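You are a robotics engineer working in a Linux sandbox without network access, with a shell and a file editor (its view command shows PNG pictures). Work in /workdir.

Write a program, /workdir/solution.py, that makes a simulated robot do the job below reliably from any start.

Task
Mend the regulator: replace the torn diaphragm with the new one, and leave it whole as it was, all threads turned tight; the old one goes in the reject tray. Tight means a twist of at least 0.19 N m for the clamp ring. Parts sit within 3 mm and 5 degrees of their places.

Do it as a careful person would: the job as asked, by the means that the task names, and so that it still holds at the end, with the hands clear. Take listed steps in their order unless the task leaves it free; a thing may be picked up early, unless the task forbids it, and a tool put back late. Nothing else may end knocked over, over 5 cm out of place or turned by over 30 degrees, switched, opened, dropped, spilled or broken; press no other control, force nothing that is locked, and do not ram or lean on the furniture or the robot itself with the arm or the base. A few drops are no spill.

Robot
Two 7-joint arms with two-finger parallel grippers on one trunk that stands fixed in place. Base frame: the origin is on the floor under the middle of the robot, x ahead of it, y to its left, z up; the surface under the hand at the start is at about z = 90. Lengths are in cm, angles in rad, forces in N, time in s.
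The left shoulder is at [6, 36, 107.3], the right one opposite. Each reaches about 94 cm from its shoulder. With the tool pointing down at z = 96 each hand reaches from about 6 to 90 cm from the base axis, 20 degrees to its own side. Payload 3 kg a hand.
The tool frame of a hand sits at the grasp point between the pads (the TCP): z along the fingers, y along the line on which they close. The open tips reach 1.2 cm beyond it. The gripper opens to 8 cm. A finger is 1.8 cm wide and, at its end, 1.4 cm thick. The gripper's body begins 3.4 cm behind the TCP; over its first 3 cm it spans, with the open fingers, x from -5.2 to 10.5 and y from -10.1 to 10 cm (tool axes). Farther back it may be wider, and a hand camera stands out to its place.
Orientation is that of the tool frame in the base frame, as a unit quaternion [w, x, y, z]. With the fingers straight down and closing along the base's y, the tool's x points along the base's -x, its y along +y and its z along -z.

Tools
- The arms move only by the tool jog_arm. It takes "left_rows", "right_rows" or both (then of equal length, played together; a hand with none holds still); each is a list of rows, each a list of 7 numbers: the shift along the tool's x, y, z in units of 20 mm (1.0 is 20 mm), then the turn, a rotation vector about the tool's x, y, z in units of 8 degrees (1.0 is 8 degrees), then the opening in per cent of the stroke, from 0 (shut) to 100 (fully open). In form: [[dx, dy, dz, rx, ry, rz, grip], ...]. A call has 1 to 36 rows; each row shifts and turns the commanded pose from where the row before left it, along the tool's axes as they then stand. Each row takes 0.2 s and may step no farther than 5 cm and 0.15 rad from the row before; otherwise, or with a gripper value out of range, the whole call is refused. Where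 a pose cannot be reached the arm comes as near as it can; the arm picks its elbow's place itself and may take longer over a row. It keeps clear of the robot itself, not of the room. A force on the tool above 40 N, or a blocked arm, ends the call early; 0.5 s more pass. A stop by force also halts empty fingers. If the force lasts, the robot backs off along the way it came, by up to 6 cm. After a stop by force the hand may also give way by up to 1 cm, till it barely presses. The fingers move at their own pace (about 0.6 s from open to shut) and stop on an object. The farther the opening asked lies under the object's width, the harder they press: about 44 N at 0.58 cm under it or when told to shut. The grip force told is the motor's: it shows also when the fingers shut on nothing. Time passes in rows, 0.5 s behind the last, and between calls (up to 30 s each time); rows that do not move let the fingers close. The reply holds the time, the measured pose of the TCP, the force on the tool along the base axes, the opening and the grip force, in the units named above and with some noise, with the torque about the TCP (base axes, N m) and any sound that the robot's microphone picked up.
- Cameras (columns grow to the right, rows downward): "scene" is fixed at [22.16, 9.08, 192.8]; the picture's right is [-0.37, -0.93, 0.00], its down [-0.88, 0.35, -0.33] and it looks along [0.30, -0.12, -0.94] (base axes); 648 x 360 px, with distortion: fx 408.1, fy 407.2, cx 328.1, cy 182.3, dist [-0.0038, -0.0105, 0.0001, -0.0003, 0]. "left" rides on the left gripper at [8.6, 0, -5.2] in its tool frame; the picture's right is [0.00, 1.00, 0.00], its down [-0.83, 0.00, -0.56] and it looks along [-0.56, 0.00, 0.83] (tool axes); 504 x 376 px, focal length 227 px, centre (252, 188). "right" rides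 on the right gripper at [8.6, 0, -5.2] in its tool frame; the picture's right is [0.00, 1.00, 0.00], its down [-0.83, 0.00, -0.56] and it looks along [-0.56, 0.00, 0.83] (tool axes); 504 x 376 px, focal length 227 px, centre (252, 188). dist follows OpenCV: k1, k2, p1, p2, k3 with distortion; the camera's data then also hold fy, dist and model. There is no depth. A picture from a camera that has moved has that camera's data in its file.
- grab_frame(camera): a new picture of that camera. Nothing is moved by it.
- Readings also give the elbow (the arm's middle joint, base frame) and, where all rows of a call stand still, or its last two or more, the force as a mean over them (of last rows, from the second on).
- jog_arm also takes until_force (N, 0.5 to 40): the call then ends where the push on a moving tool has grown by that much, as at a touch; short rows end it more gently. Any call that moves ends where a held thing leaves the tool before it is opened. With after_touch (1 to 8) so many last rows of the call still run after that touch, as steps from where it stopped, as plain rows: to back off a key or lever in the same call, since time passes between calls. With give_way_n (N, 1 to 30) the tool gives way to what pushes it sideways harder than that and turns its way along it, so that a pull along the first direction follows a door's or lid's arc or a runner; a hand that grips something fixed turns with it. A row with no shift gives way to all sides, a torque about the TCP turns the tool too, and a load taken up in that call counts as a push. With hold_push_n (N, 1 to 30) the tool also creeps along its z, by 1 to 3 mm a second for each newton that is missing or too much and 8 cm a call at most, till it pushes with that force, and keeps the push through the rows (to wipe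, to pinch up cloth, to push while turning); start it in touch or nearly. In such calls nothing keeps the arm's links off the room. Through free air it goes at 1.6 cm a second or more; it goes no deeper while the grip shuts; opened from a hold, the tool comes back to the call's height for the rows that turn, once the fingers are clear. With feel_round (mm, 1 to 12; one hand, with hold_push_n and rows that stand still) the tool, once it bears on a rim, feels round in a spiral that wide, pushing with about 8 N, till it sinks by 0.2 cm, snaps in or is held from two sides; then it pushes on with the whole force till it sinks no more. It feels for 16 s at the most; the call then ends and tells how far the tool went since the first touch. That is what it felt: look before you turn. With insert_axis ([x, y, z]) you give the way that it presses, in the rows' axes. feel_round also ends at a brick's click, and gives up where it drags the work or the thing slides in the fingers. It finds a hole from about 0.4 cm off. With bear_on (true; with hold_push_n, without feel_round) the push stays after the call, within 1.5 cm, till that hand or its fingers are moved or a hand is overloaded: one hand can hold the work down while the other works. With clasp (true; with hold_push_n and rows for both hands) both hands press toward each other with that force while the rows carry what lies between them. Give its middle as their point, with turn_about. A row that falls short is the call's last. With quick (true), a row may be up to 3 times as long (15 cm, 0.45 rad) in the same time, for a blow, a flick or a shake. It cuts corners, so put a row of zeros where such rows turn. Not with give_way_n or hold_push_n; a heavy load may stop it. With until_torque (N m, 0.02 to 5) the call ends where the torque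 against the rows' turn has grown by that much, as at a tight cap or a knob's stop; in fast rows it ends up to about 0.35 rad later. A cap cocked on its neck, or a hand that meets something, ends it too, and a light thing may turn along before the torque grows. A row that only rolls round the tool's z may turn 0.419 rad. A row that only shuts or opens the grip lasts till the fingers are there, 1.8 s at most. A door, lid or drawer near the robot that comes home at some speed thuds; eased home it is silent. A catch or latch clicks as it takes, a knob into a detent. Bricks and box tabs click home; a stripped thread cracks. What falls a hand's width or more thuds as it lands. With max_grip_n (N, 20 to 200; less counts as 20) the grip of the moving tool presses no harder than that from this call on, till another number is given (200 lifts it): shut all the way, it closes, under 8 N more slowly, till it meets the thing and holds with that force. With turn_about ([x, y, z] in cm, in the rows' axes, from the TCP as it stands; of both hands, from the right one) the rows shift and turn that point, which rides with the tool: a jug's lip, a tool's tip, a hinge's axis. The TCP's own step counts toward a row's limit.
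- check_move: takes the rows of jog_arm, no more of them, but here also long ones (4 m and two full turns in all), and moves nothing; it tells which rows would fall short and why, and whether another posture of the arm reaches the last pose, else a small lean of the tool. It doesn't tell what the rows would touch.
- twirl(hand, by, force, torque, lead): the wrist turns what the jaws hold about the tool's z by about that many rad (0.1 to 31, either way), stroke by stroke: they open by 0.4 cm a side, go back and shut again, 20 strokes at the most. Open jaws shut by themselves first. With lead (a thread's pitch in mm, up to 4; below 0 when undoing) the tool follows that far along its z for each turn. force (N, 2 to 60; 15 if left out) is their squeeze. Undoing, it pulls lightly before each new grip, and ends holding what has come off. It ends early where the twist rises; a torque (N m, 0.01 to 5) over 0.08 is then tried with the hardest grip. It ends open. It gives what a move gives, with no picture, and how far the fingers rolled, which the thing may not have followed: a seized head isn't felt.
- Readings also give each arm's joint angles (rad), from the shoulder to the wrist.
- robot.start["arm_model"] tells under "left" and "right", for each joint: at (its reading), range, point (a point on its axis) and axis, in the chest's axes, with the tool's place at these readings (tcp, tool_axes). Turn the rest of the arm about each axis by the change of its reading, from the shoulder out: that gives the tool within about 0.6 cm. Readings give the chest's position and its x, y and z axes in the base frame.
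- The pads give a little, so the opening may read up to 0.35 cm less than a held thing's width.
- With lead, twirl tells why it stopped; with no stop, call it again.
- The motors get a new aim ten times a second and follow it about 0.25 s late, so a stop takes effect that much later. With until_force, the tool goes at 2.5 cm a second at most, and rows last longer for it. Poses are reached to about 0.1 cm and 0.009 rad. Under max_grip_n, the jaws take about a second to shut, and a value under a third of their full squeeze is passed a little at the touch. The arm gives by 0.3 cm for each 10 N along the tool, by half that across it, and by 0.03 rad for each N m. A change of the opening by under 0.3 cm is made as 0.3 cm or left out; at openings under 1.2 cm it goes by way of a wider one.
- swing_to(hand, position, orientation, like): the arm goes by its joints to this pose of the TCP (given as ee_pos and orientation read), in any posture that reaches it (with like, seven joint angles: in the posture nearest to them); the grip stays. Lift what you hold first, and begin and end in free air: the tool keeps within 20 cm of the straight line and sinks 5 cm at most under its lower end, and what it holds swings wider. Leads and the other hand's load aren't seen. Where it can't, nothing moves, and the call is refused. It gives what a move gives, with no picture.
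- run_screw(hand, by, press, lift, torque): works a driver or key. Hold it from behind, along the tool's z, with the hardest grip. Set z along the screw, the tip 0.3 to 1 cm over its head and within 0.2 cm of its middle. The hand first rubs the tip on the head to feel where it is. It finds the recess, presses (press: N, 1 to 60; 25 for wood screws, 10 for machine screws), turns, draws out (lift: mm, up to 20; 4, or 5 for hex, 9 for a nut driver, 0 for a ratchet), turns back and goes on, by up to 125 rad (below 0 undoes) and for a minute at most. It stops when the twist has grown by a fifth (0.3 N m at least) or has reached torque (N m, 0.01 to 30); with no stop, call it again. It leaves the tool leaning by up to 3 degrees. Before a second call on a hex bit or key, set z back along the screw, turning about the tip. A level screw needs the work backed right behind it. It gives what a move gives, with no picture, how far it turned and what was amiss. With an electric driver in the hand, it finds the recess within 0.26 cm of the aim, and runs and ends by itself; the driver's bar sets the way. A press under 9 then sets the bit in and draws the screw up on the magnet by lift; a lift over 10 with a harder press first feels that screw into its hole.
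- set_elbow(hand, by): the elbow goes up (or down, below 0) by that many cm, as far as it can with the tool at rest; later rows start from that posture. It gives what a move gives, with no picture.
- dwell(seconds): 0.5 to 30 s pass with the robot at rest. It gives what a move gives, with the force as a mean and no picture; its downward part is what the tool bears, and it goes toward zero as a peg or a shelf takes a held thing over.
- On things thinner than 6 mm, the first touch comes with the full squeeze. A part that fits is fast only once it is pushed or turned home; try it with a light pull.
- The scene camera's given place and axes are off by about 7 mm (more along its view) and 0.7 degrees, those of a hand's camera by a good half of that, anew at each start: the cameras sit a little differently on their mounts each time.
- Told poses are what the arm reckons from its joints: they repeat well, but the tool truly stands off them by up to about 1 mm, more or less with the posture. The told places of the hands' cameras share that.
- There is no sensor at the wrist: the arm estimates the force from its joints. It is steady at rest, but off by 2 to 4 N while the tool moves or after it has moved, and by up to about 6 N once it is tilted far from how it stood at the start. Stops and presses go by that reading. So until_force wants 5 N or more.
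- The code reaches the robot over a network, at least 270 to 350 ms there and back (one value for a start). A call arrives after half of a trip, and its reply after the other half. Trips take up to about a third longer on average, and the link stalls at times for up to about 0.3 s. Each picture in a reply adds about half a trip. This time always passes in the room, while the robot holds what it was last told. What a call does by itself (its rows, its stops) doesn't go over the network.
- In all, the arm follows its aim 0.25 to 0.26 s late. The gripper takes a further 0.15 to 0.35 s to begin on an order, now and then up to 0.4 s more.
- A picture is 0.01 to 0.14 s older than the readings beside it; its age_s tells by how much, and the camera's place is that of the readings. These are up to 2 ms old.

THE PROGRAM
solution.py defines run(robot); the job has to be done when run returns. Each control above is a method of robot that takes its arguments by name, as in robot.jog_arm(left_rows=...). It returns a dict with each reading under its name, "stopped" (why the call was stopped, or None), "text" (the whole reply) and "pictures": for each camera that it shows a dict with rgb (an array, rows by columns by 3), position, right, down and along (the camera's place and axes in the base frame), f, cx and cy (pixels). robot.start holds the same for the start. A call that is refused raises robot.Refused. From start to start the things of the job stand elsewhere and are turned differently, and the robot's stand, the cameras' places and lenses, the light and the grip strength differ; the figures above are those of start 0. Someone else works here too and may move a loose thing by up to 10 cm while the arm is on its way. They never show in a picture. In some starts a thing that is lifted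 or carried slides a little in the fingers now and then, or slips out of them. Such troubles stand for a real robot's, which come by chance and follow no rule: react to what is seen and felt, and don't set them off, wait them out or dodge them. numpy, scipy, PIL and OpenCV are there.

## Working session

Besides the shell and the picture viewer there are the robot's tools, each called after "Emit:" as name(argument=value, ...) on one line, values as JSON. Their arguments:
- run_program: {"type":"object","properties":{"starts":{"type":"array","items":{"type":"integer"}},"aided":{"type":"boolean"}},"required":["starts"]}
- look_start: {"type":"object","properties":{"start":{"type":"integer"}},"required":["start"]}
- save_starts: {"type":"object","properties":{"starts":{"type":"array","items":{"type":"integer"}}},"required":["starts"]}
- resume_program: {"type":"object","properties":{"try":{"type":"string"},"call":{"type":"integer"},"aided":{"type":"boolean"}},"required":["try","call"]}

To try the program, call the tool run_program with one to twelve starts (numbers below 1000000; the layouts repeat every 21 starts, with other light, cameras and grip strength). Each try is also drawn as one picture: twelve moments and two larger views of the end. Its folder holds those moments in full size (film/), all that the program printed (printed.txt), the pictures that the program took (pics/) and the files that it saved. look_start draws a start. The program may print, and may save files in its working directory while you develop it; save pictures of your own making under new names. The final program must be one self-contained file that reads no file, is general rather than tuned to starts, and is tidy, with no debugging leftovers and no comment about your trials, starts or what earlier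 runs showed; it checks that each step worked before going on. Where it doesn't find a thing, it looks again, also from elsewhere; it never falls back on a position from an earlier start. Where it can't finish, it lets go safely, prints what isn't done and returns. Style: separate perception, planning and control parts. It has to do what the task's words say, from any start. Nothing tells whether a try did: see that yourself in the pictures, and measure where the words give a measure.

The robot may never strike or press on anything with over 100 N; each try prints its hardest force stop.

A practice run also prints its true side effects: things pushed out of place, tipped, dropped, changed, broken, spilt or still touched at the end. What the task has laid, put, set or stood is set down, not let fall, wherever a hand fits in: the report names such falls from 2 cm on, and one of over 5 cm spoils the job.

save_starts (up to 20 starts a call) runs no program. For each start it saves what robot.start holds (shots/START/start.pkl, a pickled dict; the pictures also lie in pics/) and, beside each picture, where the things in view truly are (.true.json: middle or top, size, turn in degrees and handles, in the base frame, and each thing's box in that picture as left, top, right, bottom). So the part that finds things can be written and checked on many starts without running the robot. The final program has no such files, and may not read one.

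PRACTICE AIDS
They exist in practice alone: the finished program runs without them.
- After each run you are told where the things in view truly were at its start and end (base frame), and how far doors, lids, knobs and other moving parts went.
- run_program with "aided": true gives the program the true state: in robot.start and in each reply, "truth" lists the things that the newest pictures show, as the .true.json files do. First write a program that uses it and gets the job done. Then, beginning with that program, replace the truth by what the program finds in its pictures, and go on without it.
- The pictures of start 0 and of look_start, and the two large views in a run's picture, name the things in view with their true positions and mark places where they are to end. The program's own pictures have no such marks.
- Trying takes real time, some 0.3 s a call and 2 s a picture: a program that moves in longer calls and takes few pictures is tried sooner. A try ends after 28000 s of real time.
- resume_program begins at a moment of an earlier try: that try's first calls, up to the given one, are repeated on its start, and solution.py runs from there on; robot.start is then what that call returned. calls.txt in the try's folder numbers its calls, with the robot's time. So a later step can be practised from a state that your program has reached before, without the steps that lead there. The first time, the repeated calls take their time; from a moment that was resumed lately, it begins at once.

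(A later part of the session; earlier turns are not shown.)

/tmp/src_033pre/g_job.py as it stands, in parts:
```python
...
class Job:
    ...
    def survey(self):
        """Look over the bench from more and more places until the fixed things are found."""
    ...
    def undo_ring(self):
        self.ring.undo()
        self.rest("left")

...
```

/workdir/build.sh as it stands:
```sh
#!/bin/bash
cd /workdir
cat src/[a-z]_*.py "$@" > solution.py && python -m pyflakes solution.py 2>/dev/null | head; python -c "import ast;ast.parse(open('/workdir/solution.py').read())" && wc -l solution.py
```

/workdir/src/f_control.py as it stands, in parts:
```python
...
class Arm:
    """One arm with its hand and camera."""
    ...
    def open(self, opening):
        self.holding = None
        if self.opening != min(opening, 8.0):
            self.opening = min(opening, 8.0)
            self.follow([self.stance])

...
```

Emit:
run_program(starts=[80,85,86,87,88,89], aided=true)

```text
start 80: the program ran to its end; ended at 1014 s after 516 calls; force stops 0; side effects: none; picture: runs/033_start80/film.png
truly, at the start (base frame, cm): new diaphragm middle [66.8, -21.3, 90.9], turned 13.0 degrees; regulator bonnet middle [75.0, -8.0, 102.0], turned -90.0 degrees; clamp ring middle [75.0, -8.0, 98.4], turned -90.0 degrees; reject tray top [68.0, 17.0, 90.4], turned -90.0 degrees; reject tray middle [68.0, 17.0, 91.5], turned -90.0 degrees
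truly, at the end (base frame, cm): regulator bonnet middle [75.1, -8.0, 102.0], turned -90.0 degrees; clamp ring middle [75.0, -8.0, 98.4], turned -78.0 degrees; torn diaphragm middle [67.9, 16.8, 91.3], turned -138.0 degrees; reject tray top [68.0, 17.0, 90.4], turned -90.0 degrees
truly, parts that move: first cupboard right door turns from 0 (shut) to 100 (open) degrees: 0 at the start, 0 to 0 on the way, 0 at the end; first cupboard left door turns from 0 (shut) to 100 (open) degrees: 0 at the start, 0 to 0 on the way, 0 at the end; height gauge slider slides from 0 (shut) to 129 (open) mm: 0 at the start, 0 to 0 on the way, 0 at the end
The regulator is mended.

start 85: the program ran to its end; ended at 975 s after 481 calls; force stops 0; side effects: none; picture: runs/033_start85/film.png
truly, at the start (base frame, cm): new diaphragm middle [50.6, -19.1, 90.9], turned -43.0 degrees; regulator bonnet middle [60.0, -3.0, 102.0], turned -90.0 degrees; clamp ring middle [60.0, -3.0, 98.4], turned -90.0 degrees; reject tray top [53.0, 22.0, 90.4], turned -90.0 degrees; reject tray middle [53.0, 22.0, 91.5], turned -90.0 degrees; height gauge slider middle [95.1, 30.0, 112.7], slid to 0.0 (shut 0.0, open 12.9); cylinder piston middle [71.0, 34.0, 91.5], turned -90.0 degrees; leaflet middle [78.6, -14.7, 103.3], turned -103.0 degrees
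truly, at the end (base frame, cm): regulator bonnet middle [60.1, -3.0, 102.0], turned -88.0 degrees; clamp ring middle [60.0, -3.0, 98.4], turned -6.0 degrees; torn diaphragm middle [52.9, 22.1, 91.3], turned -138.0 degrees; reject tray top [53.0, 22.0, 90.4], turned -90.0 degrees; reject tray middle [53.0, 22.0, 91.5], turned -90.0 degrees; brass test block middle [70.0, 45.0, 91.8], turned -110.0 degrees; cylinder piston middle [71.0, 34.0, 91.5], turned -90.0 degrees
truly, parts that move: height gauge slider slides from 0 (shut) to 129 (open) mm: 0 at the start, 0 to 0 on the way, 0 at the end; first cupboard right door turns from 0 (shut) to 100 (open) degrees: 0 at the start, 0 to 0 on the way, 0 at the end; first cupboard left door turns from 0 (shut) to 100 (open) degrees: 0 at the start, 0 to 0 on the way, 0 at the end
The regulator is mended.

start 86: the program ran to its end; ended at 902 s after 460 calls; force stops 0; side effects: none; picture: runs/033_start86/film.png
truly, at the start (base frame, cm): new diaphragm middle [64.4, -12.2, 90.9], turned 167.0 degrees; regulator bonnet middle [60.0, 2.0, 102.0], turned -90.0 degrees; clamp ring middle [60.0, 2.0, 98.4], turned -90.0 degrees; reject tray top [53.0, 27.0, 90.4], turned -90.0 degrees; reject tray middle [53.0, 27.0, 91.5], turned -90.0 degrees; leaflet middle [80.7, -23.3, 103.3], turned -91.0 degrees
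truly, at the end (base frame, cm): regulator bonnet middle [60.0, 2.0, 102.0], turned -89.0 degrees; clamp ring middle [60.0, 2.0, 98.4], turned 21.0 degrees; torn diaphragm middle [52.9, 26.8, 91.3], turned -100.0 degrees; reject tray top [53.0, 27.0, 90.4], turned -90.0 degrees; reject tray middle [53.0, 27.0, 91.5], turned -90.0 degrees; cylinder piston middle [71.0, 39.0, 91.5], turned -90.0 degrees; brass test block middle [70.0, 50.0, 91.8], turned -110.0 degrees
truly, parts that move: nitrogen bottle valve wheel turns from 0 (shut) to 180 (open) degrees: 0 at the start, 0 to 0 on the way, 0 at the end; first cupboard right door turns from 0 (shut) to 100 (open) degrees: 0 at the start, 0 to 0 on the way, 0 at the end; height gauge slider slides from 0 (shut) to 129 (open) mm: 0 at the start, 0 to 0 on the way, 0 at the end; first cupboard left door turns from 0 (shut) to 100 (open) degrees: 0 at the start, 0 to 0 on the way, 0 at the end
The regulator is mended.

start 87: the program ran to its end; ended at 315 s after 146 calls; force stops 1, the hardest at 40 N; side effects: none; picture: runs/033_start87/film.png
truly, at the start (base frame, cm): new diaphragm middle [67.2, -16.5, 90.9], turned -177.0 degrees; regulator bonnet middle [70.0, -3.0, 102.0], turned -90.0 degrees; clamp ring middle [70.0, -3.0, 98.4], turned -90.0 degrees; reject tray top [63.0, 22.0, 90.4], turned -90.0 degrees; reject tray middle [63.0, 22.0, 91.5], turned -90.0 degrees
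truly, at the end (base frame, cm): new diaphragm middle [67.2, -16.5, 90.9], turned -177.0 degrees; regulator bonnet middle [70.0, -2.9, 102.0], turned -91.0 degrees; clamp ring middle [70.0, -3.0, 98.9], turned -49.0 degrees; reject tray top [63.0, 22.0, 90.4], turned -90.0 degrees; reject tray middle [63.0, 22.0, 91.5], turned -90.0 degrees
Stopped while undoing the clamp ring: the left arm met something.
Not done: undoing the clamp ring; taking the regulator apart; fitting the new diaphragm and the other parts; tightening the clamp ring; putting the torn diaphragm in the reject tray.

start 88: the program ran to its end; ended at 934 s after 460 calls; force stops 0; side effects: none; picture: runs/033_start88/film.png
truly, at the start (base frame, cm): new diaphragm middle [55.7, -22.3, 90.9], turned -110.0 degrees; regulator bonnet middle [70.0, -3.0, 102.0], turned -90.0 degrees; clamp ring middle [70.0, -3.0, 98.4], turned -90.0 degrees; reject tray top [63.0, 22.0, 90.4], turned -90.0 degrees
truly, at the end (base frame, cm): regulator bonnet middle [70.0, -3.1, 102.0], turned -90.0 degrees; clamp ring middle [70.0, -3.0, 98.4], turned 33.0 degrees; torn diaphragm middle [63.0, 21.9, 91.3], turned -150.0 degrees; reject tray top [63.0, 22.0, 90.4], turned -90.0 degrees; reject tray middle [63.0, 22.0, 91.5], turned -90.0 degrees
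truly, parts that move: first cupboard right door turns from 0 (shut) to 100 (open) degrees: 0 at the start, 0 to 0 on the way, 0 at the end; first cupboard left door turns from 0 (shut) to 100 (open) degrees: 0 at the start, 0 to 0 on the way, 0 at the end
The regulator is mended.

start 89: the program ran to its end; ended at 992 s after 497 calls; force stops 0; side effects: none; picture: runs/033_start89/film.png
truly, at the start (base frame, cm): new diaphragm middle [66.0, -26.4, 90.9], turned -61.0 degrees; regulator bonnet middle [70.0, -8.0, 102.0], turned -90.0 degrees; clamp ring middle [70.0, -8.0, 98.4], turned -90.0 degrees; reject tray top [63.0, 17.0, 90.4], turned -90.0 degrees; reject tray middle [63.0, 17.0, 91.5], turned -90.0 degrees; leaflet middle [88.4, -35.8, 103.3], turned -95.0 degrees; cylinder piston middle [81.0, 29.0, 91.5], turned -90.0 degrees; brass test block middle [80.0, 40.0, 91.8], turned -110.0 degrees
truly, at the end (base frame, cm): regulator bonnet middle [70.1, -8.0, 102.0], turned -91.0 degrees; clamp ring middle [70.0, -8.0, 98.4], turned -43.0 degrees; torn diaphragm middle [62.9, 17.0, 91.3], turned -130.0 degrees; reject tray top [63.0, 17.0, 90.4], turned -90.0 degrees
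truly, parts that move: nitrogen bottle valve wheel turns from 0 (shut) to 180 (open) degrees: 0 at the start, 0 to 0 on the way, 0 at the end; first cupboard right door turns from 0 (shut) to 100 (open) degrees: 0 at the start, 0 to 0 on the way, 0 at the end; first cupboard left door turns from 0 (shut) to 100 (open) degrees: 0 at the start, 0 to 0 on the way, 0 at the end; height gauge slider slides from 0 (shut) to 129 (open) mm: 0 at the start, 0 to 0 on the way, 0 at the end
The regulator is mended.
```

```bash
cd /workdir; tail -25 runs/033_start87/trace.txt | cut -c1-220; tail -40 runs/033_start87/calls.txt | cut -c1-260
```

```text
  15.6 look 4 right err [ 0.02 -0.02  0.07] [-0.11  0.05  0.09]
  18.8 look 5 right err [-0.    0.    0.01] [-0.02 -0.23  0.14]
  21.9 look 6 right err [-0.02 -0.03 -0.02] [-0.03  0.11  0.03]
  25.0 look 7 right err [-0.01  0.01  0.02] [-0.1  -0.06 -0.25]
  28.2 look 8 right err [0.   0.   0.05] [-0.07 -0.09 -0.02]
  31.8 look 9 right err [0.05 0.01 0.06] [ 0.1   0.02 -0.04]
  31.8 calibrate -> [[70.03 -2.89 97.8 ] [ 0.13  0.22  0.22 -0.16 -0.09  0.17] 0.99]
  31.8 find_base -> Box(centre=array([70.03, -2.89, 90.  ]), azimuth=0.0)
  31.8 find_leaflet -> Box(centre=array([ 88.33, -20.89,  90.  ]), azimuth=np.int64(-1))
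  31.8 note  new diaphragm P([ 67.28 -16.37  90.  ] t0 b0)
  31.8 route -> [S([ 73.3   -6.24 114.1 ] az48 t10) S([ 42. -45. 125.] az0 t0) S([ 42. -45. 125.] az0 t0)]
  38.0 undo 
  49.3   look 10 left err [-0.    0.01  0.02] [0.1  0.16 0.16]
  52.4   look 11 left err [ 0.02  0.03 -0.01] [-0.03  0.06  0.23]
  55.5   look 12 left err [-0.04  0.01  0.  ] [ 0.19  0.15 -0.15]
  58.5   look 13 left err [-0.01  0.03 -0.  ] [-0.02  0.2   0.17]
  61.5   look 14 left err [ 0.02  0.01 -0.01] [-0.06 -0.05  0.08]
  61.5   calibrate -> [[69.94 -3.03 97.8 ] [-0.    0.14 -0.11  0.15  0.23 -0.79] 0.95]
  65.8   unscrew 
 298.3     STOP stopped in row 2 (left hand): the force on the tool passed its limit at 40 N (the readings are from  [69.78, -3.23, 99.67] [-0.3, -0.9, -1.8] 5.94
 298.3     !! unscrew Setback the left arm met something
 298.3   !! undo Setback the left arm met something
 298.3 leave 
 309.5 route -> [S([ 55.03  22.11 125.  ] az0 t0) S([ 42.  40. 125.] az0 t0) S([ 42.  40. 125.] az0 t0)]
 313.0 route -> [S([ 42. -45. 125.] az0 t0) S([ 42. -45. 125.] az0 t0) S([ 42. -45. 125.] az0 t0)]
107 226.8 s jog_arm
108 228.5 s jog_arm
109 229.8 s jog_arm
110 231.6 s jog_arm
111 235.1 s jog_arm
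112 237.1 s jog_arm
113 240.7 s jog_arm
114 242.3 s jog_arm
115 243.6 s jog_arm
116 245.5 s jog_arm
117 249.0 s jog_arm
118 250.9 s jog_arm
119 254.4 s jog_arm
120 256.1 s jog_arm
121 257.4 s jog_arm
122 259.2 s jog_arm
123 262.7 s jog_arm
124 264.7 s jog_arm
125 268.2 s jog_arm
126 269.9 s jog_arm
127 271.1 s jog_arm
128 273.1 s jog_arm
129 276.5 s jog_arm
130 278.7 s jog_arm
131 282.2 s jog_arm
132 283.9 s jog_arm
133 285.1 s jog_arm
134 286.4 s jog_arm
135 289.9 s jog_arm
136 291.8 s jog_arm
137 295.3 s jog_arm
138 297.0 s jog_arm
139 298.3 s jog_arm
140 299.9 s jog_arm
141 301.9 s jog_arm
142 304.2 s jog_arm
143 306.4 s jog_arm
144 309.5 s swing_to
145 313.0 s jog_arm
146 315.1 s jog_arm
```

View /workdir/runs/033_start87/film.png

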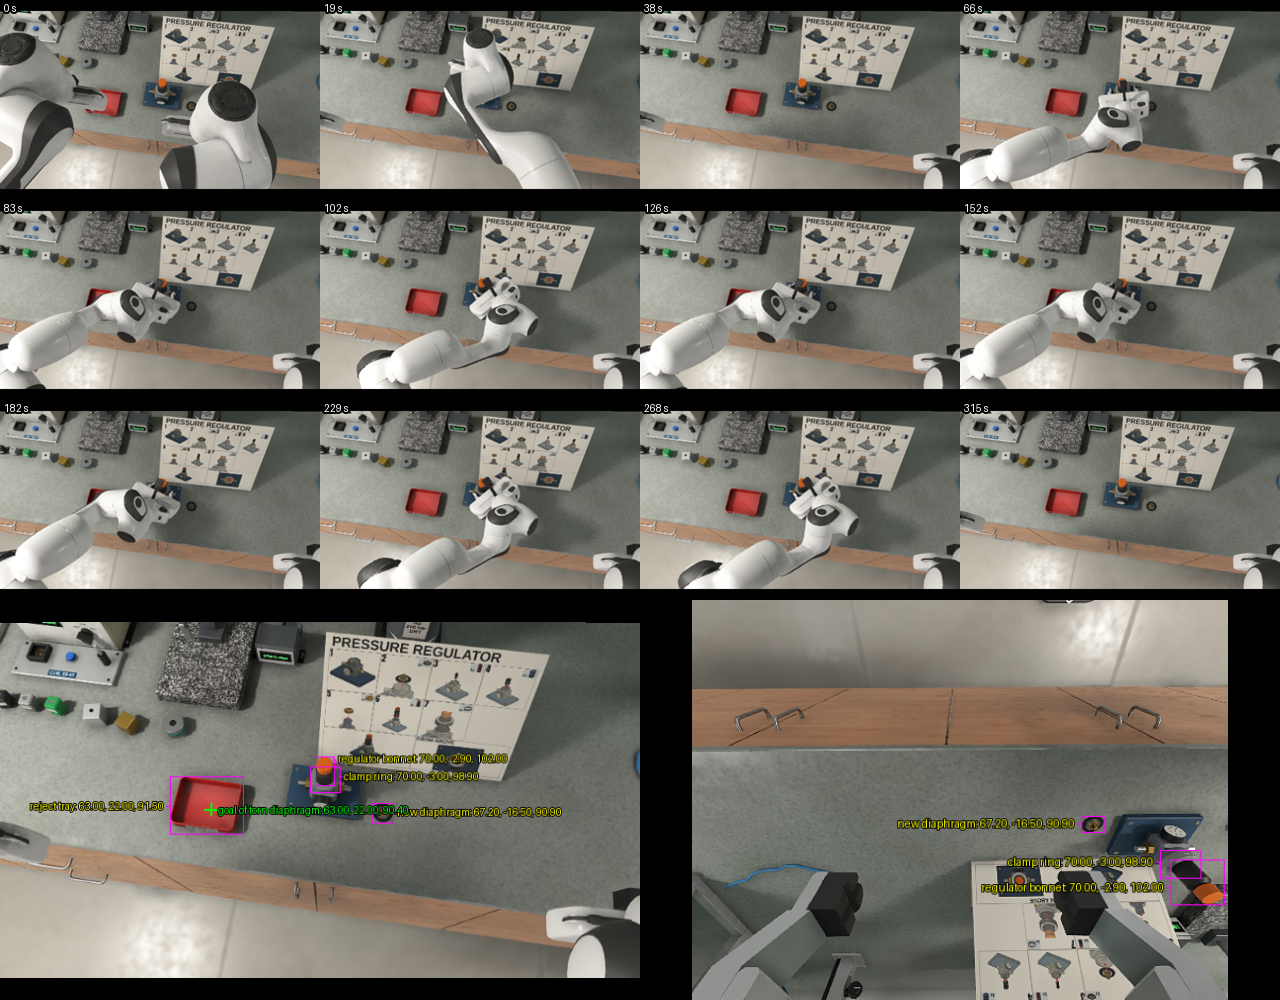

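```bash
cd /workdir; grep -n "STOP" runs/033_start87/trace.txt; grep -n -i "force" runs/033_start87/printed.txt | head; ls runs/033_start87; cat > dev/x87.py <<'E'


def experiment(robot):
    out = open('x.txt', 'w')
    def show(tag, r):
        print(tag, '%.1f' % r['time'], r['left_ee_pos'], 'F', r['left_force'], 'T', r['left_ft_torque'], 'w', r['left_gripper_width'], r['stopped'], file=out, flush=True)
    f = Arm.follow
    def follow(self, stances, **k):
        try: return f(self, stances, **k)
        finally:
            if self.side == 'left': show('aim %s az %.0f n%d' % (stances[-1].position, stances[-1].azimuth - 180, len(stances)), self.reply)
    Arm.follow = follow
    job = Job(robot)
    job.survey()
    job.undo_ring()
E
./build.sh dev/harness.py dev/x87.py
```

```text
29: 298.3     STOP stopped in row 2 (left hand): the force on the tool passed its limit at 40 N (the readings are from  [69.78, -3.23, 99.67] [-0.3, -0.9, -1.8] 5.94
calls.txt
film
film.png
log.pkl
pics
printed.txt
solution.py
trace.txt
twist.txt
1811 solution.py
```

Emit:
run_program(starts=[87,88], aided=true)

```text
start 87: the program ran to its end; ended at 311 s after 145 calls; force stops 0; side effects: none; picture: runs/034_start87/film.png
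truly, at the start (base frame, cm): new diaphragm middle [67.2, -16.5, 90.9], turned -177.0 degrees; regulator bonnet middle [70.0, -3.0, 102.0], turned -90.0 degrees; clamp ring middle [70.0, -3.0, 98.4], turned -90.0 degrees; reject tray top [63.0, 22.0, 90.4], turned -90.0 degrees; reject tray middle [63.0, 22.0, 91.5], turned -90.0 degrees
truly, at the end (base frame, cm): new diaphragm middle [67.2, -16.5, 90.9], turned -177.0 degrees; regulator bonnet middle [70.0, -3.0, 102.0], turned -89.0 degrees; clamp ring middle [70.0, -3.0, 98.9], turned -48.0 degrees; reject tray top [63.0, 22.0, 90.4], turned -90.0 degrees; reject tray middle [63.0, 22.0, 91.5], turned -90.0 degrees

start 88: the program ran to its end; ended at 306 s after 145 calls; force stops 0; side effects: none; picture: runs/034_start88/film.png
truly, at the start (base frame, cm): new diaphragm middle [55.7, -22.3, 90.9], turned -110.0 degrees; regulator bonnet middle [70.0, -3.0, 102.0], turned -90.0 degrees; clamp ring middle [70.0, -3.0, 98.4], turned -90.0 degrees; reject tray top [63.0, 22.0, 90.4], turned -90.0 degrees
truly, at the end (base frame, cm): new diaphragm middle [55.7, -22.3, 90.9], turned -110.0 degrees; regulator bonnet middle [70.0, -3.0, 102.0], turned -90.0 degrees; clamp ring middle [70.0, -3.0, 98.9], turned 20.0 degrees; reject tray top [63.0, 22.0, 90.4], turned -90.0 degrees; reject tray middle [63.0, 22.0, 91.5], turned -90.0 degrees
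```

```bash
cd /workdir; grep -E " n(4|2)$| n(4|2) " runs/034_start87/x.txt | cut -c1-200 | tail -22; echo; tail -26 runs/034_start87/x.txt | cut -c1-200; echo; grep -E " n(4|2) " runs/034_start88/x.txt | cut -c1-200 | tail -12
```

```text
aim [69.73 -3.27 99.65] az 50 n4 158.0 [69.73, -3.3, 99.16] F [3.4, -4.9, -8.8] T [-0.03, -0.06, -0.28] w 5.94 None
aim [69.73 -3.27 99.15] az 50 n2 159.2 [69.73, -3.3, 99.16] F [2.0, -3.7, 0.1] T [-0.01, 0.1, -0.29] w 5.94 None
aim [69.73 -3.27 99.68] az 50 n4 171.8 [69.73, -3.34, 99.21] F [4.7, -5.5, -9.4] T [0.06, 0.06, -0.1] w 5.94 None
aim [69.73 -3.27 99.18] az 50 n2 173.1 [69.73, -3.33, 99.21] F [3.2, -4.2, -0.5] T [0.09, 0.19, -0.1] w 5.94 None
aim [69.73 -3.27 99.71] az 50 n4 185.8 [69.75, -3.33, 99.2] F [3.0, -5.1, -7.8] T [0.1, 0.07, -0.1] w 5.92 None
aim [69.73 -3.27 99.21] az 50 n2 187.1 [69.75, -3.33, 99.2] F [1.6, -3.8, 0.8] T [0.15, 0.22, -0.11] w 5.92 None
aim [69.73 -3.27 99.74] az 50 n4 199.6 [69.76, -3.31, 99.2] F [1.7, -2.7, -11.0] T [0.02, -0.1, -0.3] w 5.92 None
aim [69.73 -3.27 99.24] az 50 n2 200.9 [69.76, -3.31, 99.2] F [-0.7, -1.2, -0.9] T [0.08, 0.04, -0.31] w 5.92 None
aim [69.73 -3.27 99.76] az 50 n4 213.4 [69.71, -3.33, 99.31] F [3.6, -4.4, -9.5] T [-0.14, -0.15, -0.18] w 5.92 None
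aim [69.73 -3.27 99.26] az 50 n2 214.6 [69.71, -3.33, 99.31] F [2.2, -3.2, -0.7] T [-0.08, 0.01, -0.19] w 5.92 None
aim [69.73 -3.27 99.79] az 50 n4 227.2 [69.73, -3.31, 99.3] F [2.6, -1.7, -8.8] T [0.01, -0.01, -0.22] w 5.92 None
aim [69.73 -3.27 99.29] az 50 n2 228.5 [69.73, -3.31, 99.3] F [0.3, -0.1, -0.1] T [0.07, 0.12, -0.19] w 5.92 None
aim [69.73 -3.27 99.82] az 50 n4 240.6 [69.74, -3.33, 99.3] F [3.9, -4.1, -9.6] T [0.15, -0.03, -0.19] w 5.92 None
aim [69.73 -3.27 99.32] az 50 n2 241.8 [69.74, -3.33, 99.3] F [2.4, -2.8, -0.8] T [0.19, 0.11, -0.2] w 5.92 None
aim [69.73 -3.27 99.85] az 50 n4 254.3 [69.72, -3.32, 99.35] F [3.1, -4.8, -10.1] T [0.23, -0.02, -0.27] w 5.92 None
aim [69.73 -3.27 99.35] az 50 n2 255.5 [69.72, -3.32, 99.35] F [1.7, -3.5, -1.1] T [0.26, 0.14, -0.28] w 5.92 None
aim [69.73 -3.27 99.88] az 50 n4 268.2 [69.73, -3.33, 99.4] F [3.8, -4.9, -10.0] T [0.1, -0.32, -0.21] w 5.94 None
aim [69.73 -3.27 99.38] az 50 n2 269.5 [69.73, -3.33, 99.4] F [2.4, -3.6, -1.4] T [0.13, -0.19, -0.22] w 5.94 None
aim [69.73 -3.27 99.91] az 50 n4 281.8 [69.72, -3.27, 99.85] F [-0.9, 0.3, -1.8] T [0.29, 0.04, -0.19] w 5.94 None
aim [69.73 -3.27 99.41] az 50 n2 283.2 [69.75, -3.29, 99.38] F [0.5, -0.9, -1.9] T [0.22, 0.11, -0.16] w 5.94 None
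aim [69.73 -3.27 99.91] az 50 n4 295.3 [69.72, -3.22, 99.83] F [-0.9, -0.3, -0.3] T [0.07, 0.06, -0.27] w 5.94 None
aim [69.73 -3.27 99.41] az 50 n2 296.5 [69.74, -3.27, 99.46] F [0.1, -0.8, 1.3] T [0.17, 0.04, -0.29] w 5.94 None

aim [69.73 -3.27 99.35] az 50 n13 252.6 [69.72, -3.32, 99.35] F [-0.3, -1.7, -1.1] T [0.25, 0.1, -0.25] w 5.92 None
aim [69.73 -3.27 99.85] az 50 n4 254.3 [69.72, -3.32, 99.35] F [3.1, -4.8, -10.1] T [0.23, -0.02, -0.27] w 5.92 None
aim [69.73 -3.27 99.35] az 50 n2 255.5 [69.72, -3.32, 99.35] F [1.7, -3.5, -1.1] T [0.26, 0.14, -0.28] w 5.92 None
aim [69.73 -3.27 99.35] az 50 n1 257.4 [69.72, -3.32, 99.35] F [-1.2, 0.1, -1.1] T [0.26, 0.08, -0.28] w 7.42 None
aim [69.64 -2.93 99.35] az -20 n13 260.9 [69.59, -2.95, 99.35] F [-0.6, 0.9, 1.1] T [0.44, 0.27, -0.04] w 7.42 None
aim [69.64 -2.93 99.35] az -20 n1 262.7 [69.61, -2.94, 99.36] F [-0.6, 1.0, 0.6] T [0.36, 0.19, -0.04] w 5.94 None
aim [69.73 -3.27 99.38] az 50 n13 266.4 [69.73, -3.33, 99.4] F [2.3, -3.7, -1.4] T [0.17, -0.17, -0.23] w 5.94 None
aim [69.73 -3.27 99.88] az 50 n4 268.2 [69.73, -3.33, 99.4] F [3.8, -4.9, -10.0] T [0.1, -0.32, -0.21] w 5.94 None
aim [69.73 -3.27 99.38] az 50 n2 269.5 [69.73, -3.33, 99.4] F [2.4, -3.6, -1.4] T [0.13, -0.19, -0.22] w 5.94 None
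aim [69.73 -3.27 99.38] az 50 n1 271.2 [69.73, -3.32, 99.4] F [-0.6, 0.6, -1.4] T [0.17, -0.13, -0.13] w 7.45 None
aim [69.64 -2.93 99.38] az -20 n13 274.6 [69.62, -2.9, 99.35] F [-1.3, 0.2, 0.0] T [0.2, 0.13, 0.0] w 7.45 None
aim [69.64 -2.93 99.38] az -20 n1 276.6 [69.66, -2.92, 99.35] F [-1.6, 0.2, 0.1] T [0.17, 0.14, -0.08] w 5.94 None
aim [69.73 -3.27 99.41] az 50 n13 280.1 [69.73, -3.31, 99.44] F [1.4, -2.4, -1.4] T [0.28, -0.06, -0.18] w 5.94 None
aim [69.73 -3.27 99.91] az 50 n4 281.8 [69.72, -3.27, 99.85] F [-0.9, 0.3, -1.8] T [0.29, 0.04, -0.19] w 5.94 None
aim [69.73 -3.27 99.41] az 50 n2 283.2 [69.75, -3.29, 99.38] F [0.5, -0.9, -1.9] T [0.22, 0.11, -0.16] w 5.94 None
aim [69.73 -3.27 99.41] az 50 n1 284.5 [69.77, -3.24, 99.43] F [-0.3, 0.9, -0.4] T [0.21, 0.07, -0.25] w 7.45 None
aim [69.64 -2.93 99.41] az -20 n13 288.2 [69.61, -2.94, 99.41] F [-1.6, 0.9, 0.4] T [0.25, 0.2, -0.14] w 7.45 None
aim [69.64 -2.93 99.41] az -20 n1 290.1 [69.62, -2.92, 99.43] F [-1.5, 1.0, 0.3] T [0.26, 0.18, -0.14] w 5.94 None
aim [69.73 -3.27 99.41] az 50 n13 293.6 [69.7, -3.35, 99.45] F [-0.7, -1.6, 1.0] T [0.15, 0.11, -0.7] w 5.94 None
aim [69.73 -3.27 99.91] az 50 n4 295.3 [69.72, -3.22, 99.83] F [-0.9, -0.3, -0.3] T [0.07, 0.06, -0.27] w 5.94 None
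aim [69.73 -3.27 99.41] az 50 n2 296.5 [69.74, -3.27, 99.46] F [0.1, -0.8, 1.3] T [0.17, 0.04, -0.29] w 5.94 None
aim [69.73 -3.27 99.41] az 50 n1 298.0 [69.71, -3.28, 99.4] F [-0.9, -0.1, 0.1] T [0.13, 0.04, -0.26] w 7.63 None
aim [69.64 -3.14 99.41] az 20 n6 300.0 [69.62, -3.13, 99.43] F [-0.6, 0.3, -0.8] T [0.29, 0.12, -0.24] w 7.63 None
aim [62.12 -5.87 99.91] az 20 n7 302.3 [62.12, -5.88, 99.97] F [-0.5, 0.9, 0.7] T [0.2, 0.28, -0.29] w 7.63 None
aim [ 60.03  -6.9  116.  ] az 20 n7 304.5 [60.04, -6.91, 116.05] F [-0.8, 1.2, -1.4] T [0.28, 0.08, -0.29] w 7.63 None
aim [ 42.  40. 125.] az -180 n13 311.3 [41.96, 39.98, 124.96] F [0.7, 0.0, -0.1] T [0.06, 0.19, -0.14] w 7.63 None

aim [69.8  -3.23 99.79] az 50 n4 223.1 [69.8, -3.25, 99.27] F [5.4, -5.6, -6.5] T [-0.06, 0.09, 0.26] w 5.92 None
aim [69.8  -3.23 99.29] az 50 n2 224.4 [69.8, -3.25, 99.27] F [4.0, -4.2, 2.6] T [-0.05, 0.21, 0.25] w 5.92 None
aim [69.8  -3.23 99.82] az 50 n4 236.3 [69.81, -3.28, 99.27] F [0.3, -5.4, -7.2] T [-0.03, -0.38, -0.01] w 5.89 None
aim [69.8  -3.23 99.32] az 50 n2 237.5 [69.81, -3.28, 99.27] F [-0.8, -4.5, 1.4] T [0.01, -0.27, -0.01] w 5.89 None
aim [69.8  -3.23 99.85] az 50 n4 249.7 [69.81, -3.27, 99.31] F [2.7, -5.4, -5.7] T [-0.24, -0.14, 0.06] w 5.92 None
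aim [69.8  -3.23 99.35] az 50 n2 250.9 [69.81, -3.27, 99.31] F [1.6, -4.7, 1.0] T [-0.2, -0.06, 0.06] w 5.92 None
aim [69.8  -3.23 99.88] az 50 n4 262.8 [69.81, -3.26, 99.32] F [1.8, -6.8, -5.3] T [-0.11, -0.03, 0.22] w 5.92 None
aim [69.8  -3.23 99.38] az 50 n2 264.0 [69.81, -3.26, 99.32] F [0.2, -5.3, 1.3] T [-0.1, 0.09, 0.29] w 5.92 None
aim [69.8  -3.23 99.91] az 50 n4 276.1 [69.78, -3.23, 99.86] F [-0.8, -1.8, 0.8] T [0.21, -0.17, -0.01] w 5.92 None
aim [69.8  -3.23 99.41] az 50 n2 277.3 [69.8, -3.23, 99.39] F [-1.3, -2.4, 2.8] T [-0.1, -0.07, 0.1] w 5.92 None
aim [69.8  -3.23 99.91] az 50 n4 289.5 [69.81, -3.24, 99.87] F [-0.7, -2.1, 1.3] T [0.01, -0.02, -0.14] w 5.92 None
aim [69.8  -3.23 99.41] az 50 n2 290.8 [69.79, -3.25, 99.4] F [-0.9, -0.3, 1.1] T [-0.07, -0.09, -0.08] w 5.92 None
```

```bash
cd /workdir; cat > dev/x87b.py <<'E'


def run(robot):
    r = robot.start
    print(r['text'][:900])
    R = Rotation.from_quat(np.roll(r['left_orientation'], -1)).as_matrix()
    d = R.T @ np.array([0, 0, -0.25]) / 2
    r = robot.jog_arm(left_rows=[[*map(float, d), 0, 0, 0, 0]] * 2)
    print(r['text'][:1500])
    r = robot.dwell(seconds=0.5)
    print(r['text'][:500])
E
./build.sh dev/x87b.py
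```

```text
1738 solution.py
```

Emit:
resume_program(try="033_start87", call=138, aided=true)

```text
start 87: the program ran to its end; ended at 300 s after 2 calls; force stops 1, the hardest at 40 N; side effects: reg ring is still touched; picture: runs/035_start87/film.png
truly, at the start (base frame, cm): new diaphragm middle [67.2, -16.5, 90.9], turned -177.0 degrees; regulator bonnet middle [70.0, -3.0, 102.0], turned -90.0 degrees; clamp ring middle [70.0, -3.0, 98.4], turned -90.0 degrees; reject tray top [63.0, 22.0, 90.4], turned -90.0 degrees; reject tray middle [63.0, 22.0, 91.5], turned -90.0 degrees
truly, at the end (base frame, cm): new diaphragm middle [67.2, -16.5, 90.9], turned -177.0 degrees; regulator bonnet middle [70.0, -2.9, 102.0], turned -91.0 degrees; clamp ring middle [70.0, -3.0, 99.0], turned -49.0 degrees; reject tray top [63.0, 22.0, 90.4], turned -90.0 degrees; leaflet middle [87.5, -21.1, 103.3], turned -89.0 degrees; reject tray middle [63.0, 22.0, 91.5], turned -90.0 degrees; cylinder piston middle [81.0, 34.0, 91.5], turned -90.0 degrees
time: 297.0
left_ee_pos: [69.69, -3.23, 99.9]
left_orientation: [-0.226, 0.763, 0.358, 0.488]
left_force: [-1.2, -0.8, -1.2]
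left_mean force: [-0.62, -0.79, -1.56]
left_ft_torque: [0.28, 0.11, -0.24]
left_gripper_width: 5.92
left_grip_force: 25.8
left_joint angles: [0.918, 0.824, -0.201, 1.25, -1.012, 1.377, -1.117]
left_elbow: [24.7, 14.19, 122.8]
right_ee_pos: [41.96, -44.98, 125.01]
right_orientation: [-0.001, 0.0, 1.0, 0.001]
right_force: [-0.7, 0.7, 1.4]
right_mean force: [-0.76, 0.75, 1.44]
right_ft_torque: [-0.13, -0.13, 0.08]
right_gripper_width: 8.0
right_grip_force: 0.0
right_joint angles: [-0.22, -0.576, -0.017, 2.168, -0.009, 1.552, -0.236]
right_elbow: [-4.11, -33.9, 138.32]
left joints allow a turn about the tool's z of: [2.443, -3.316]
chest position: [-0.01, -0.01, 107.33]
chest axes: [[1.0, 0.0, 0.0], [0.0, 1.0, 0.0], [0.0, 0.0, 1.0]]
time: 298.3
left_ee_pos: [69.77, -3.22, 99.68]
left_orientation: [-0.226, 0.764, 0.358, 0.488]
left_force: [-0.3, -0.9, -1.8]
left_ft_torque: [0.32, 0.03, -0.2]
left_gripper_width: 5.94
left_grip_force: 26.0
left_joint angles: [0.918, 0.827, -0.201, 1.248, -1.014, 1.374, -1.115]
left_elbow: [24.8, 14.21, 122.7]
right_ee_pos: [41.96, -44.98, 125.01]
right_orientation: [-0.001, 0.0, 1.0, 0.001]
right_force: [-0.8, 0.6, 1.4]
right_ft_torque: [-0.13, -0.14, 0.08]
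right_gripper_width: 8.0
right_grip_force: 0.0
right_joint angles: [-0.22, -0.576, -0.017, 2.168, -0.009, 1.552, -0.236]
right_elbow: [-4.11, -33.9, 138.32]
left joints allow a turn about the tool's z of: [2.443, -3.316]
chest position: [-0.01, -0.01, 107.33]
chest axes: [[1.0, 0.0, 0.0], [0.0, 1.0, 0.0], [0.0, 0.0, 1.0]]
stops so far: 1, the hardest at 40 N
stopped in row 2 (left hand): the force on the tool passed its limit at 40 N (the readings are from after the stop); the commanded pose is now the measured one
time: 299.6
left_ee_pos: [69.77, -3.22, 99.7]
left_orientation: [-0.226, 0.763, 0.358, 0.488]
left_force: [-0.5, -0.9, -1.8]
left_mean force: [-0.39, -0.88, -1.77]
left_ft_torque: [0.33, 0.04, -0.19]
left_gripper_width: 5.94
left_grip_force: 25.6
left_joint angles: [0.918, 0.827, -0.201, 1.248, -1.014, 1.374, -1.115]
left_elbow: [24.8, 14.21, 122.7]
right_ee_pos: [41.96, -44.98, 125.01]
right_orientation: [-0.001, 0.0, 1.0, 0.001]
right_force: [-0.8, 0.7, 1.4]
right_mean force: [-0.73, 0.63, 1.4
```

```bash
cd /workdir; cat > dev/x87b.py <<'E'


def run(robot):
    r = robot.start
    R = Rotation.from_quat(np.roll(r['left_orientation'], -1)).as_matrix()
    d = R.T @ np.array([0, 0, -0.05]) / 2
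    for i in range(10):
        r = robot.jog_arm(left_rows=[[*map(float, d), 0, 0, 0, 0]])
        print(r['left_ee_pos'], r['left_force'], r['left_ft_torque'], r['left_gripper_width'], r['stopped'], [l for l in r['text'].split('\n') if 'sound' in l or 'click' in l])
E
./build.sh dev/x87b.py
```

```text
1736 solution.py
```

Emit:
resume_program(try="033_start87", call=138, aided=true)

```text
start 87: the program ran to its end; ended at 308 s after 10 calls; force stops 0; side effects: reg ring is still touched; picture: runs/036_start87/film.png
truly, at the start (base frame, cm): new diaphragm middle [67.2, -16.5, 90.9], turned -177.0 degrees; regulator bonnet middle [70.0, -3.0, 102.0], turned -90.0 degrees; clamp ring middle [70.0, -3.0, 98.4], turned -90.0 degrees; reject tray top [63.0, 22.0, 90.4], turned -90.0 degrees; reject tray middle [63.0, 22.0, 91.5], turned -90.0 degrees
truly, at the end (base frame, cm): new diaphragm middle [67.2, -16.5, 90.9], turned -177.0 degrees; regulator bonnet middle [70.0, -2.9, 102.0], turned -91.0 degrees; clamp ring middle [70.0, -3.0, 98.9], turned -48.0 degrees; reject tray top [63.0, 22.0, 90.4], turned -90.0 degrees; leaflet middle [87.5, -21.1, 103.3], turned -89.0 degrees; reject tray middle [63.0, 22.0, 91.5], turned -90.0 degrees; cylinder piston middle [81.0, 34.0, 91.5], turned -90.0 degrees
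[69.7, -3.23, 99.92] [-1.2, -0.8, -1.2] [0.27, 0.1, -0.24] 5.92 None []
[69.72, -3.24, 99.8] [-1.0, -1.1, -1.0] [0.27, 0.09, -0.21] 5.92 None []
[69.72, -3.24, 99.81] [-1.0, -1.0, -1.0] [0.27, 0.08, -0.22] 5.92 None []
[69.71, -3.24, 99.68] [-0.9, -1.1, -1.0] [0.29, 0.04, -0.17] 5.92 None []
[69.71, -3.24, 99.69] [-0.9, -1.0, -1.0] [0.3, 0.04, -0.19] 5.92 None []
[69.74, -3.24, 99.6] [0.8, -1.7, -1.0] [0.25, 0.01, -0.13] 5.94 None []
[69.74, -3.24, 99.59] [0.7, -1.8, -1.0] [0.25, 0.01, -0.13] 5.94 None []
[69.74, -3.24, 99.56] [-0.4, -1.1, 1.4] [0.26, 0.03, -0.14] 5.94 None []
[69.74, -3.24, 99.56] [-0.4, -0.9, 2.5] [0.26, 0.04, -0.14] 5.94 None []
[69.74, -3.25, 99.56] [-0.6, -0.7, 4.5] [0.27, 0.09, -0.14] 5.94 None []
```

```bash
cd /workdir; cat > dev/x87b.py <<'E'


def run(robot):
    r = robot.start
    R = Rotation.from_quat(np.roll(r['left_orientation'], -1)).as_matrix()
    def go(dz, n, **k):
        d = R.T @ np.array([0, 0, dz]) / 2
        r = robot.jog_arm(left_rows=[[*map(float, d), 0, 0, 0, 0]] * n, **k)
        print(dz, n, r['left_ee_pos'], r['left_force'], r['left_ft_torque'], r['left_gripper_width'], r['stopped'])
        return r
    for n in (5, 5, 8, 8, 4, 4, 2, 2, 2, 2):
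        r = go(-0.4 / n, n)
        go(99.9 - r['left_ee_pos'][2] if r['stopped'] else 0.4, 1)
E
./build.sh dev/x87b.py
```

```text
1740 solution.py
```

Emit:
resume_program(try="033_start87", call=138, aided=true)

```text
start 87: the program ran to its end; ended at 325 s after 20 calls; force stops 0; side effects: reg ring is still touched; picture: runs/037_start87/film.png
truly, at the start (base frame, cm): new diaphragm middle [67.2, -16.5, 90.9], turned -177.0 degrees; regulator bonnet middle [70.0, -3.0, 102.0], turned -90.0 degrees; clamp ring middle [70.0, -3.0, 98.4], turned -90.0 degrees; reject tray top [63.0, 22.0, 90.4], turned -90.0 degrees; reject tray middle [63.0, 22.0, 91.5], turned -90.0 degrees
truly, at the end (base frame, cm): new diaphragm middle [67.2, -16.5, 90.9], turned -177.0 degrees; regulator bonnet middle [70.0, -3.0, 102.0], turned -91.0 degrees; clamp ring middle [70.0, -3.0, 99.3], turned -50.0 degrees; reject tray top [63.0, 22.0, 90.4], turned -90.0 degrees; leaflet middle [87.5, -21.1, 103.3], turned -89.0 degrees; reject tray middle [63.0, 22.0, 91.5], turned -90.0 degrees; cylinder piston middle [81.0, 34.0, 91.5], turned -90.0 degrees
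-0.08 5 [69.75, -3.24, 99.57] [0.0, -1.3, -1.3] [0.33, 0.07, -0.22] 5.94 None
0.4 1 [69.75, -3.23, 99.87] [-1.4, -0.4, -1.7] [0.33, 0.01, -0.32] 5.94 None
-0.08 5 [69.74, -3.25, 99.57] [-1.2, 0.2, -1.6] [0.32, 0.05, -0.29] 5.94 None
0.4 1 [69.75, -3.25, 99.95] [-0.9, 0.4, -1.8] [0.31, 0.03, -0.27] 5.94 None
-0.05 8 [69.74, -3.26, 99.55] [-0.9, 0.4, -0.8] [0.25, 0.08, -0.21] 5.94 None
0.4 1 [69.63, -3.27, 99.89] [-0.7, 0.2, -2.0] [0.28, -0.1, -0.3] 5.94 None
-0.05 8 [69.7, -3.31, 99.53] [-1.1, 1.0, -1.0] [0.29, -0.1, -0.28] 5.94 None
0.4 1 [69.68, -3.32, 99.82] [-1.0, 0.8, -1.6] [0.34, -0.1, -0.29] 5.94 None
-0.1 4 [69.7, -3.32, 99.52] [-1.0, 1.0, 0.1] [0.27, -0.03, -0.28] 5.94 None
0.4 1 [69.7, -3.33, 99.85] [-1.0, 0.8, -1.0] [0.19, -0.02, -0.28] 5.94 None
-0.1 4 [69.69, -3.32, 99.53] [-0.9, 0.9, 0.4] [0.27, 0.05, -0.21] 5.94 None
0.4 1 [69.73, -3.32, 99.85] [-0.7, 0.7, -0.9] [0.35, 0.05, -0.22] 5.94 None
-0.2 2 [69.7, -3.33, 99.53] [-0.7, 0.9, 0.3] [0.33, 0.0, -0.18] 5.94 None
0.4 1 [69.69, -3.31, 99.87] [-0.3, 1.4, -0.7] [0.21, -0.01, -0.22] 5.94 None
-0.2 2 [69.71, -3.33, 99.54] [-0.6, 1.3, 0.5] [0.18, 0.0, -0.21] 5.94 None
0.4 1 [69.7, -3.31, 99.89] [-0.5, 0.9, -0.6] [0.18, -0.03, -0.25] 5.94 None
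-0.2 2 [69.7, -3.34, 99.54] [-0.3, 1.1, -0.5] [0.11, -0.05, -0.12] 5.94 None
0.4 1 [69.64, -3.36, 99.86] [0.2, 1.3, -1.5] [0.14, -0.02, -0.16] 5.94 None
-0.2 2 [69.68, -3.36, 99.54] [1.0, 0.5, -1.4] [0.12, -0.02, -0.15] 5.94 None
0.4 1 [69.65, -3.35, 99.88] [-0.3, 0.1, -1.4] [0.17, -0.02, -0.21] 5.94 None
```

```bash
cd /workdir; grep -E "az 50 n13" runs/034_start88/x.txt | cut -c1-200 | tail -18; grep -E "az 50 n13" runs/034_start87/x.txt | cut -c1-200 | tail -18; cat dev/ed.py
```

```text
aim [69.8  -3.23 98.97] az 50 n13 73.7 [69.76, -3.29, 99.01] F [-1.2, -2.6, 1.9] T [0.03, -0.18, -0.32] w 5.92 None
aim [69.8  -3.23 99.  ] az 50 n13 87.2 [69.76, -3.29, 98.97] F [-0.6, -3.5, 2.9] T [-0.21, -0.05, 0.14] w 5.92 None
aim [69.8  -3.23 99.03] az 50 n13 100.3 [69.77, -3.29, 99.0] F [0.3, -4.1, 3.0] T [-0.14, -0.06, 0.23] w 5.92 None
aim [69.8  -3.23 99.06] az 50 n13 113.7 [69.81, -3.27, 99.01] F [2.8, -4.2, 2.8] T [-0.19, -0.01, 0.04] w 5.92 None
aim [69.8  -3.23 99.09] az 50 n13 126.9 [69.8, -3.22, 99.07] F [-0.1, -2.2, 1.1] T [-0.26, -0.32, 0.17] w 5.92 None
aim [69.8  -3.23 99.12] az 50 n13 140.6 [69.78, -3.27, 99.09] F [2.1, -5.3, 1.2] T [0.0, 0.1, -0.01] w 5.92 None
aim [69.8  -3.23 99.15] az 50 n13 154.3 [69.81, -3.26, 99.13] F [2.7, -5.1, 1.7] T [0.04, 0.04, 0.0] w 5.92 None
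aim [69.8  -3.23 99.18] az 50 n13 167.7 [69.79, -3.25, 99.18] F [5.8, -4.8, 1.4] T [0.0, 0.03, 0.19] w 5.92 None
aim [69.8  -3.23 99.21] az 50 n13 180.7 [69.8, -3.24, 99.2] F [2.8, -3.4, 0.4] T [0.02, -0.24, -0.14] w 5.92 None
aim [69.8  -3.23 99.24] az 50 n13 194.6 [69.79, -3.27, 99.18] F [-0.9, -4.0, 1.0] T [-0.02, -0.08, -0.02] w 5.92 None
aim [69.8  -3.23 99.26] az 50 n13 207.8 [69.78, -3.26, 99.27] F [1.8, -3.6, 0.9] T [-0.38, -0.13, 0.1] w 5.92 None
aim [69.8  -3.23 99.29] az 50 n13 221.4 [69.8, -3.25, 99.27] F [5.3, -5.0, 2.4] T [-0.03, 0.25, 0.28] w 5.92 None
aim [69.8  -3.23 99.32] az 50 n13 234.7 [69.81, -3.28, 99.27] F [-0.2, -5.0, 1.4] T [0.03, -0.25, -0.01] w 5.92 None
aim [69.8  -3.23 99.35] az 50 n13 248.1 [69.8, -3.26, 99.31] F [3.2, -5.9, 0.9] T [-0.21, -0.02, 0.08] w 5.92 None
aim [69.8  -3.23 99.38] az 50 n13 261.2 [69.81, -3.26, 99.32] F [2.6, -7.6, 1.4] T [-0.1, 0.1, 0.25] w 5.92 None
aim [69.8  -3.23 99.41] az 50 n13 274.4 [69.79, -3.24, 99.41] F [-1.5, -2.2, 0.7] T [0.12, -0.13, -0.04] w 5.92 None
aim [69.8  -3.23 99.41] az 50 n13 287.8 [69.78, -3.28, 99.41] F [-0.6, -2.5, 2.9] T [-0.17, 0.11, 0.16] w 5.92 None
aim [69.73 -3.27 98.97] az 50 n13 74.4 [69.73, -3.33, 98.96] F [0.4, -1.8, -0.6] T [0.28, 0.01, -0.14] w 5.92 None
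aim [69.73 -3.27 99.  ] az 50 n13 89.0 [69.74, -3.31, 98.97] F [2.0, -3.3, -0.9] T [0.23, 0.14, -0.1] w 5.92 None
aim [69.73 -3.27 99.03] az 50 n13 102.0 [69.77, -3.3, 99.03] F [0.1, -0.1, 1.7] T [0.16, 0.2, -0.13] w 5.92 None
aim [69.73 -3.27 99.06] az 50 n13 115.9 [69.74, -3.33, 99.03] F [0.4, -2.6, -0.5] T [0.21, 0.13, -0.27] w 5.92 None
aim [69.73 -3.27 99.09] az 50 n13 129.1 [69.72, -3.33, 99.11] F [-1.5, -1.0, -1.3] T [-0.04, -0.02, -0.12] w 5.94 None
aim [69.73 -3.27 99.12] az 50 n13 142.3 [69.78, -3.27, 99.12] F [1.8, -2.7, 0.2] T [0.01, 0.04, -0.12] w 5.94 None
aim [69.73 -3.27 99.15] az 50 n13 156.3 [69.73, -3.3, 99.16] F [0.8, -2.6, 0.0] T [0.01, 0.07, -0.31] w 5.94 None
aim [69.73 -3.27 99.18] az 50 n13 170.1 [69.73, -3.34, 99.21] F [0.9, -1.9, -0.5] T [0.06, 0.17, -0.12] w 5.94 None
aim [69.73 -3.27 99.21] az 50 n13 184.2 [69.75, -3.33, 99.2] F [0.2, -2.4, 0.9] T [0.11, 0.19, -0.11] w 5.92 None
aim [69.73 -3.27 99.24] az 50 n13 197.9 [69.76, -3.31, 99.2] F [-1.3, 0.0, -0.8] T [0.04, 0.03, -0.29] w 5.92 None
aim [69.73 -3.27 99.26] az 50 n13 211.7 [69.71, -3.33, 99.31] F [1.6, -2.3, -0.7] T [-0.17, -0.06, -0.21] w 5.92 None
aim [69.73 -3.27 99.29] az 50 n13 225.6 [69.73, -3.31, 99.3] F [0.5, -1.2, -0.1] T [0.05, 0.1, -0.21] w 5.92 None
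aim [69.73 -3.27 99.32] az 50 n13 238.9 [69.74, -3.34, 99.3] F [1.7, -1.3, -0.8] T [0.14, 0.07, -0.22] w 5.92 None
aim [69.73 -3.27 99.35] az 50 n13 252.6 [69.72, -3.32, 99.35] F [-0.3, -1.7, -1.1] T [0.25, 0.1, -0.25] w 5.92 None
aim [69.73 -3.27 99.38] az 50 n13 266.4 [69.73, -3.33, 99.4] F [2.3, -3.7, -1.4] T [0.17, -0.17, -0.23] w 5.94 None
aim [69.73 -3.27 99.41] az 50 n13 280.1 [69.73, -3.31, 99.44] F [1.4, -2.4, -1.4] T [0.28, -0.06, -0.18] w 5.94 None
aim [69.73 -3.27 99.41] az 50 n13 293.6 [69.7, -3.35, 99.45] F [-0.7, -1.6, 1.0] T [0.15, 0.11, -0.7] w 5.94 None
def sub(path, old, new, count=1):
    path='/workdir/src/'+path if '/' not in path else path
    s=open(path).read(); assert s.count(old)>=1, (path, old[:60]); open(path,'w').write(s.replace(old,new,count))
def cut(path, start, end, new):
    path='/workdir/src/'+path if '/' not in path else path
    s=open(path).read(); i=s.index(start); j=s.index(end,i) if end else len(s); open(path,'w').write(s[:i]+new+s[j:])
A,B,C,D,E,F,G='a_head.py b_parts.py c_see.py d_find.py e_plan.py f_control.py g_job.py'.split()
```

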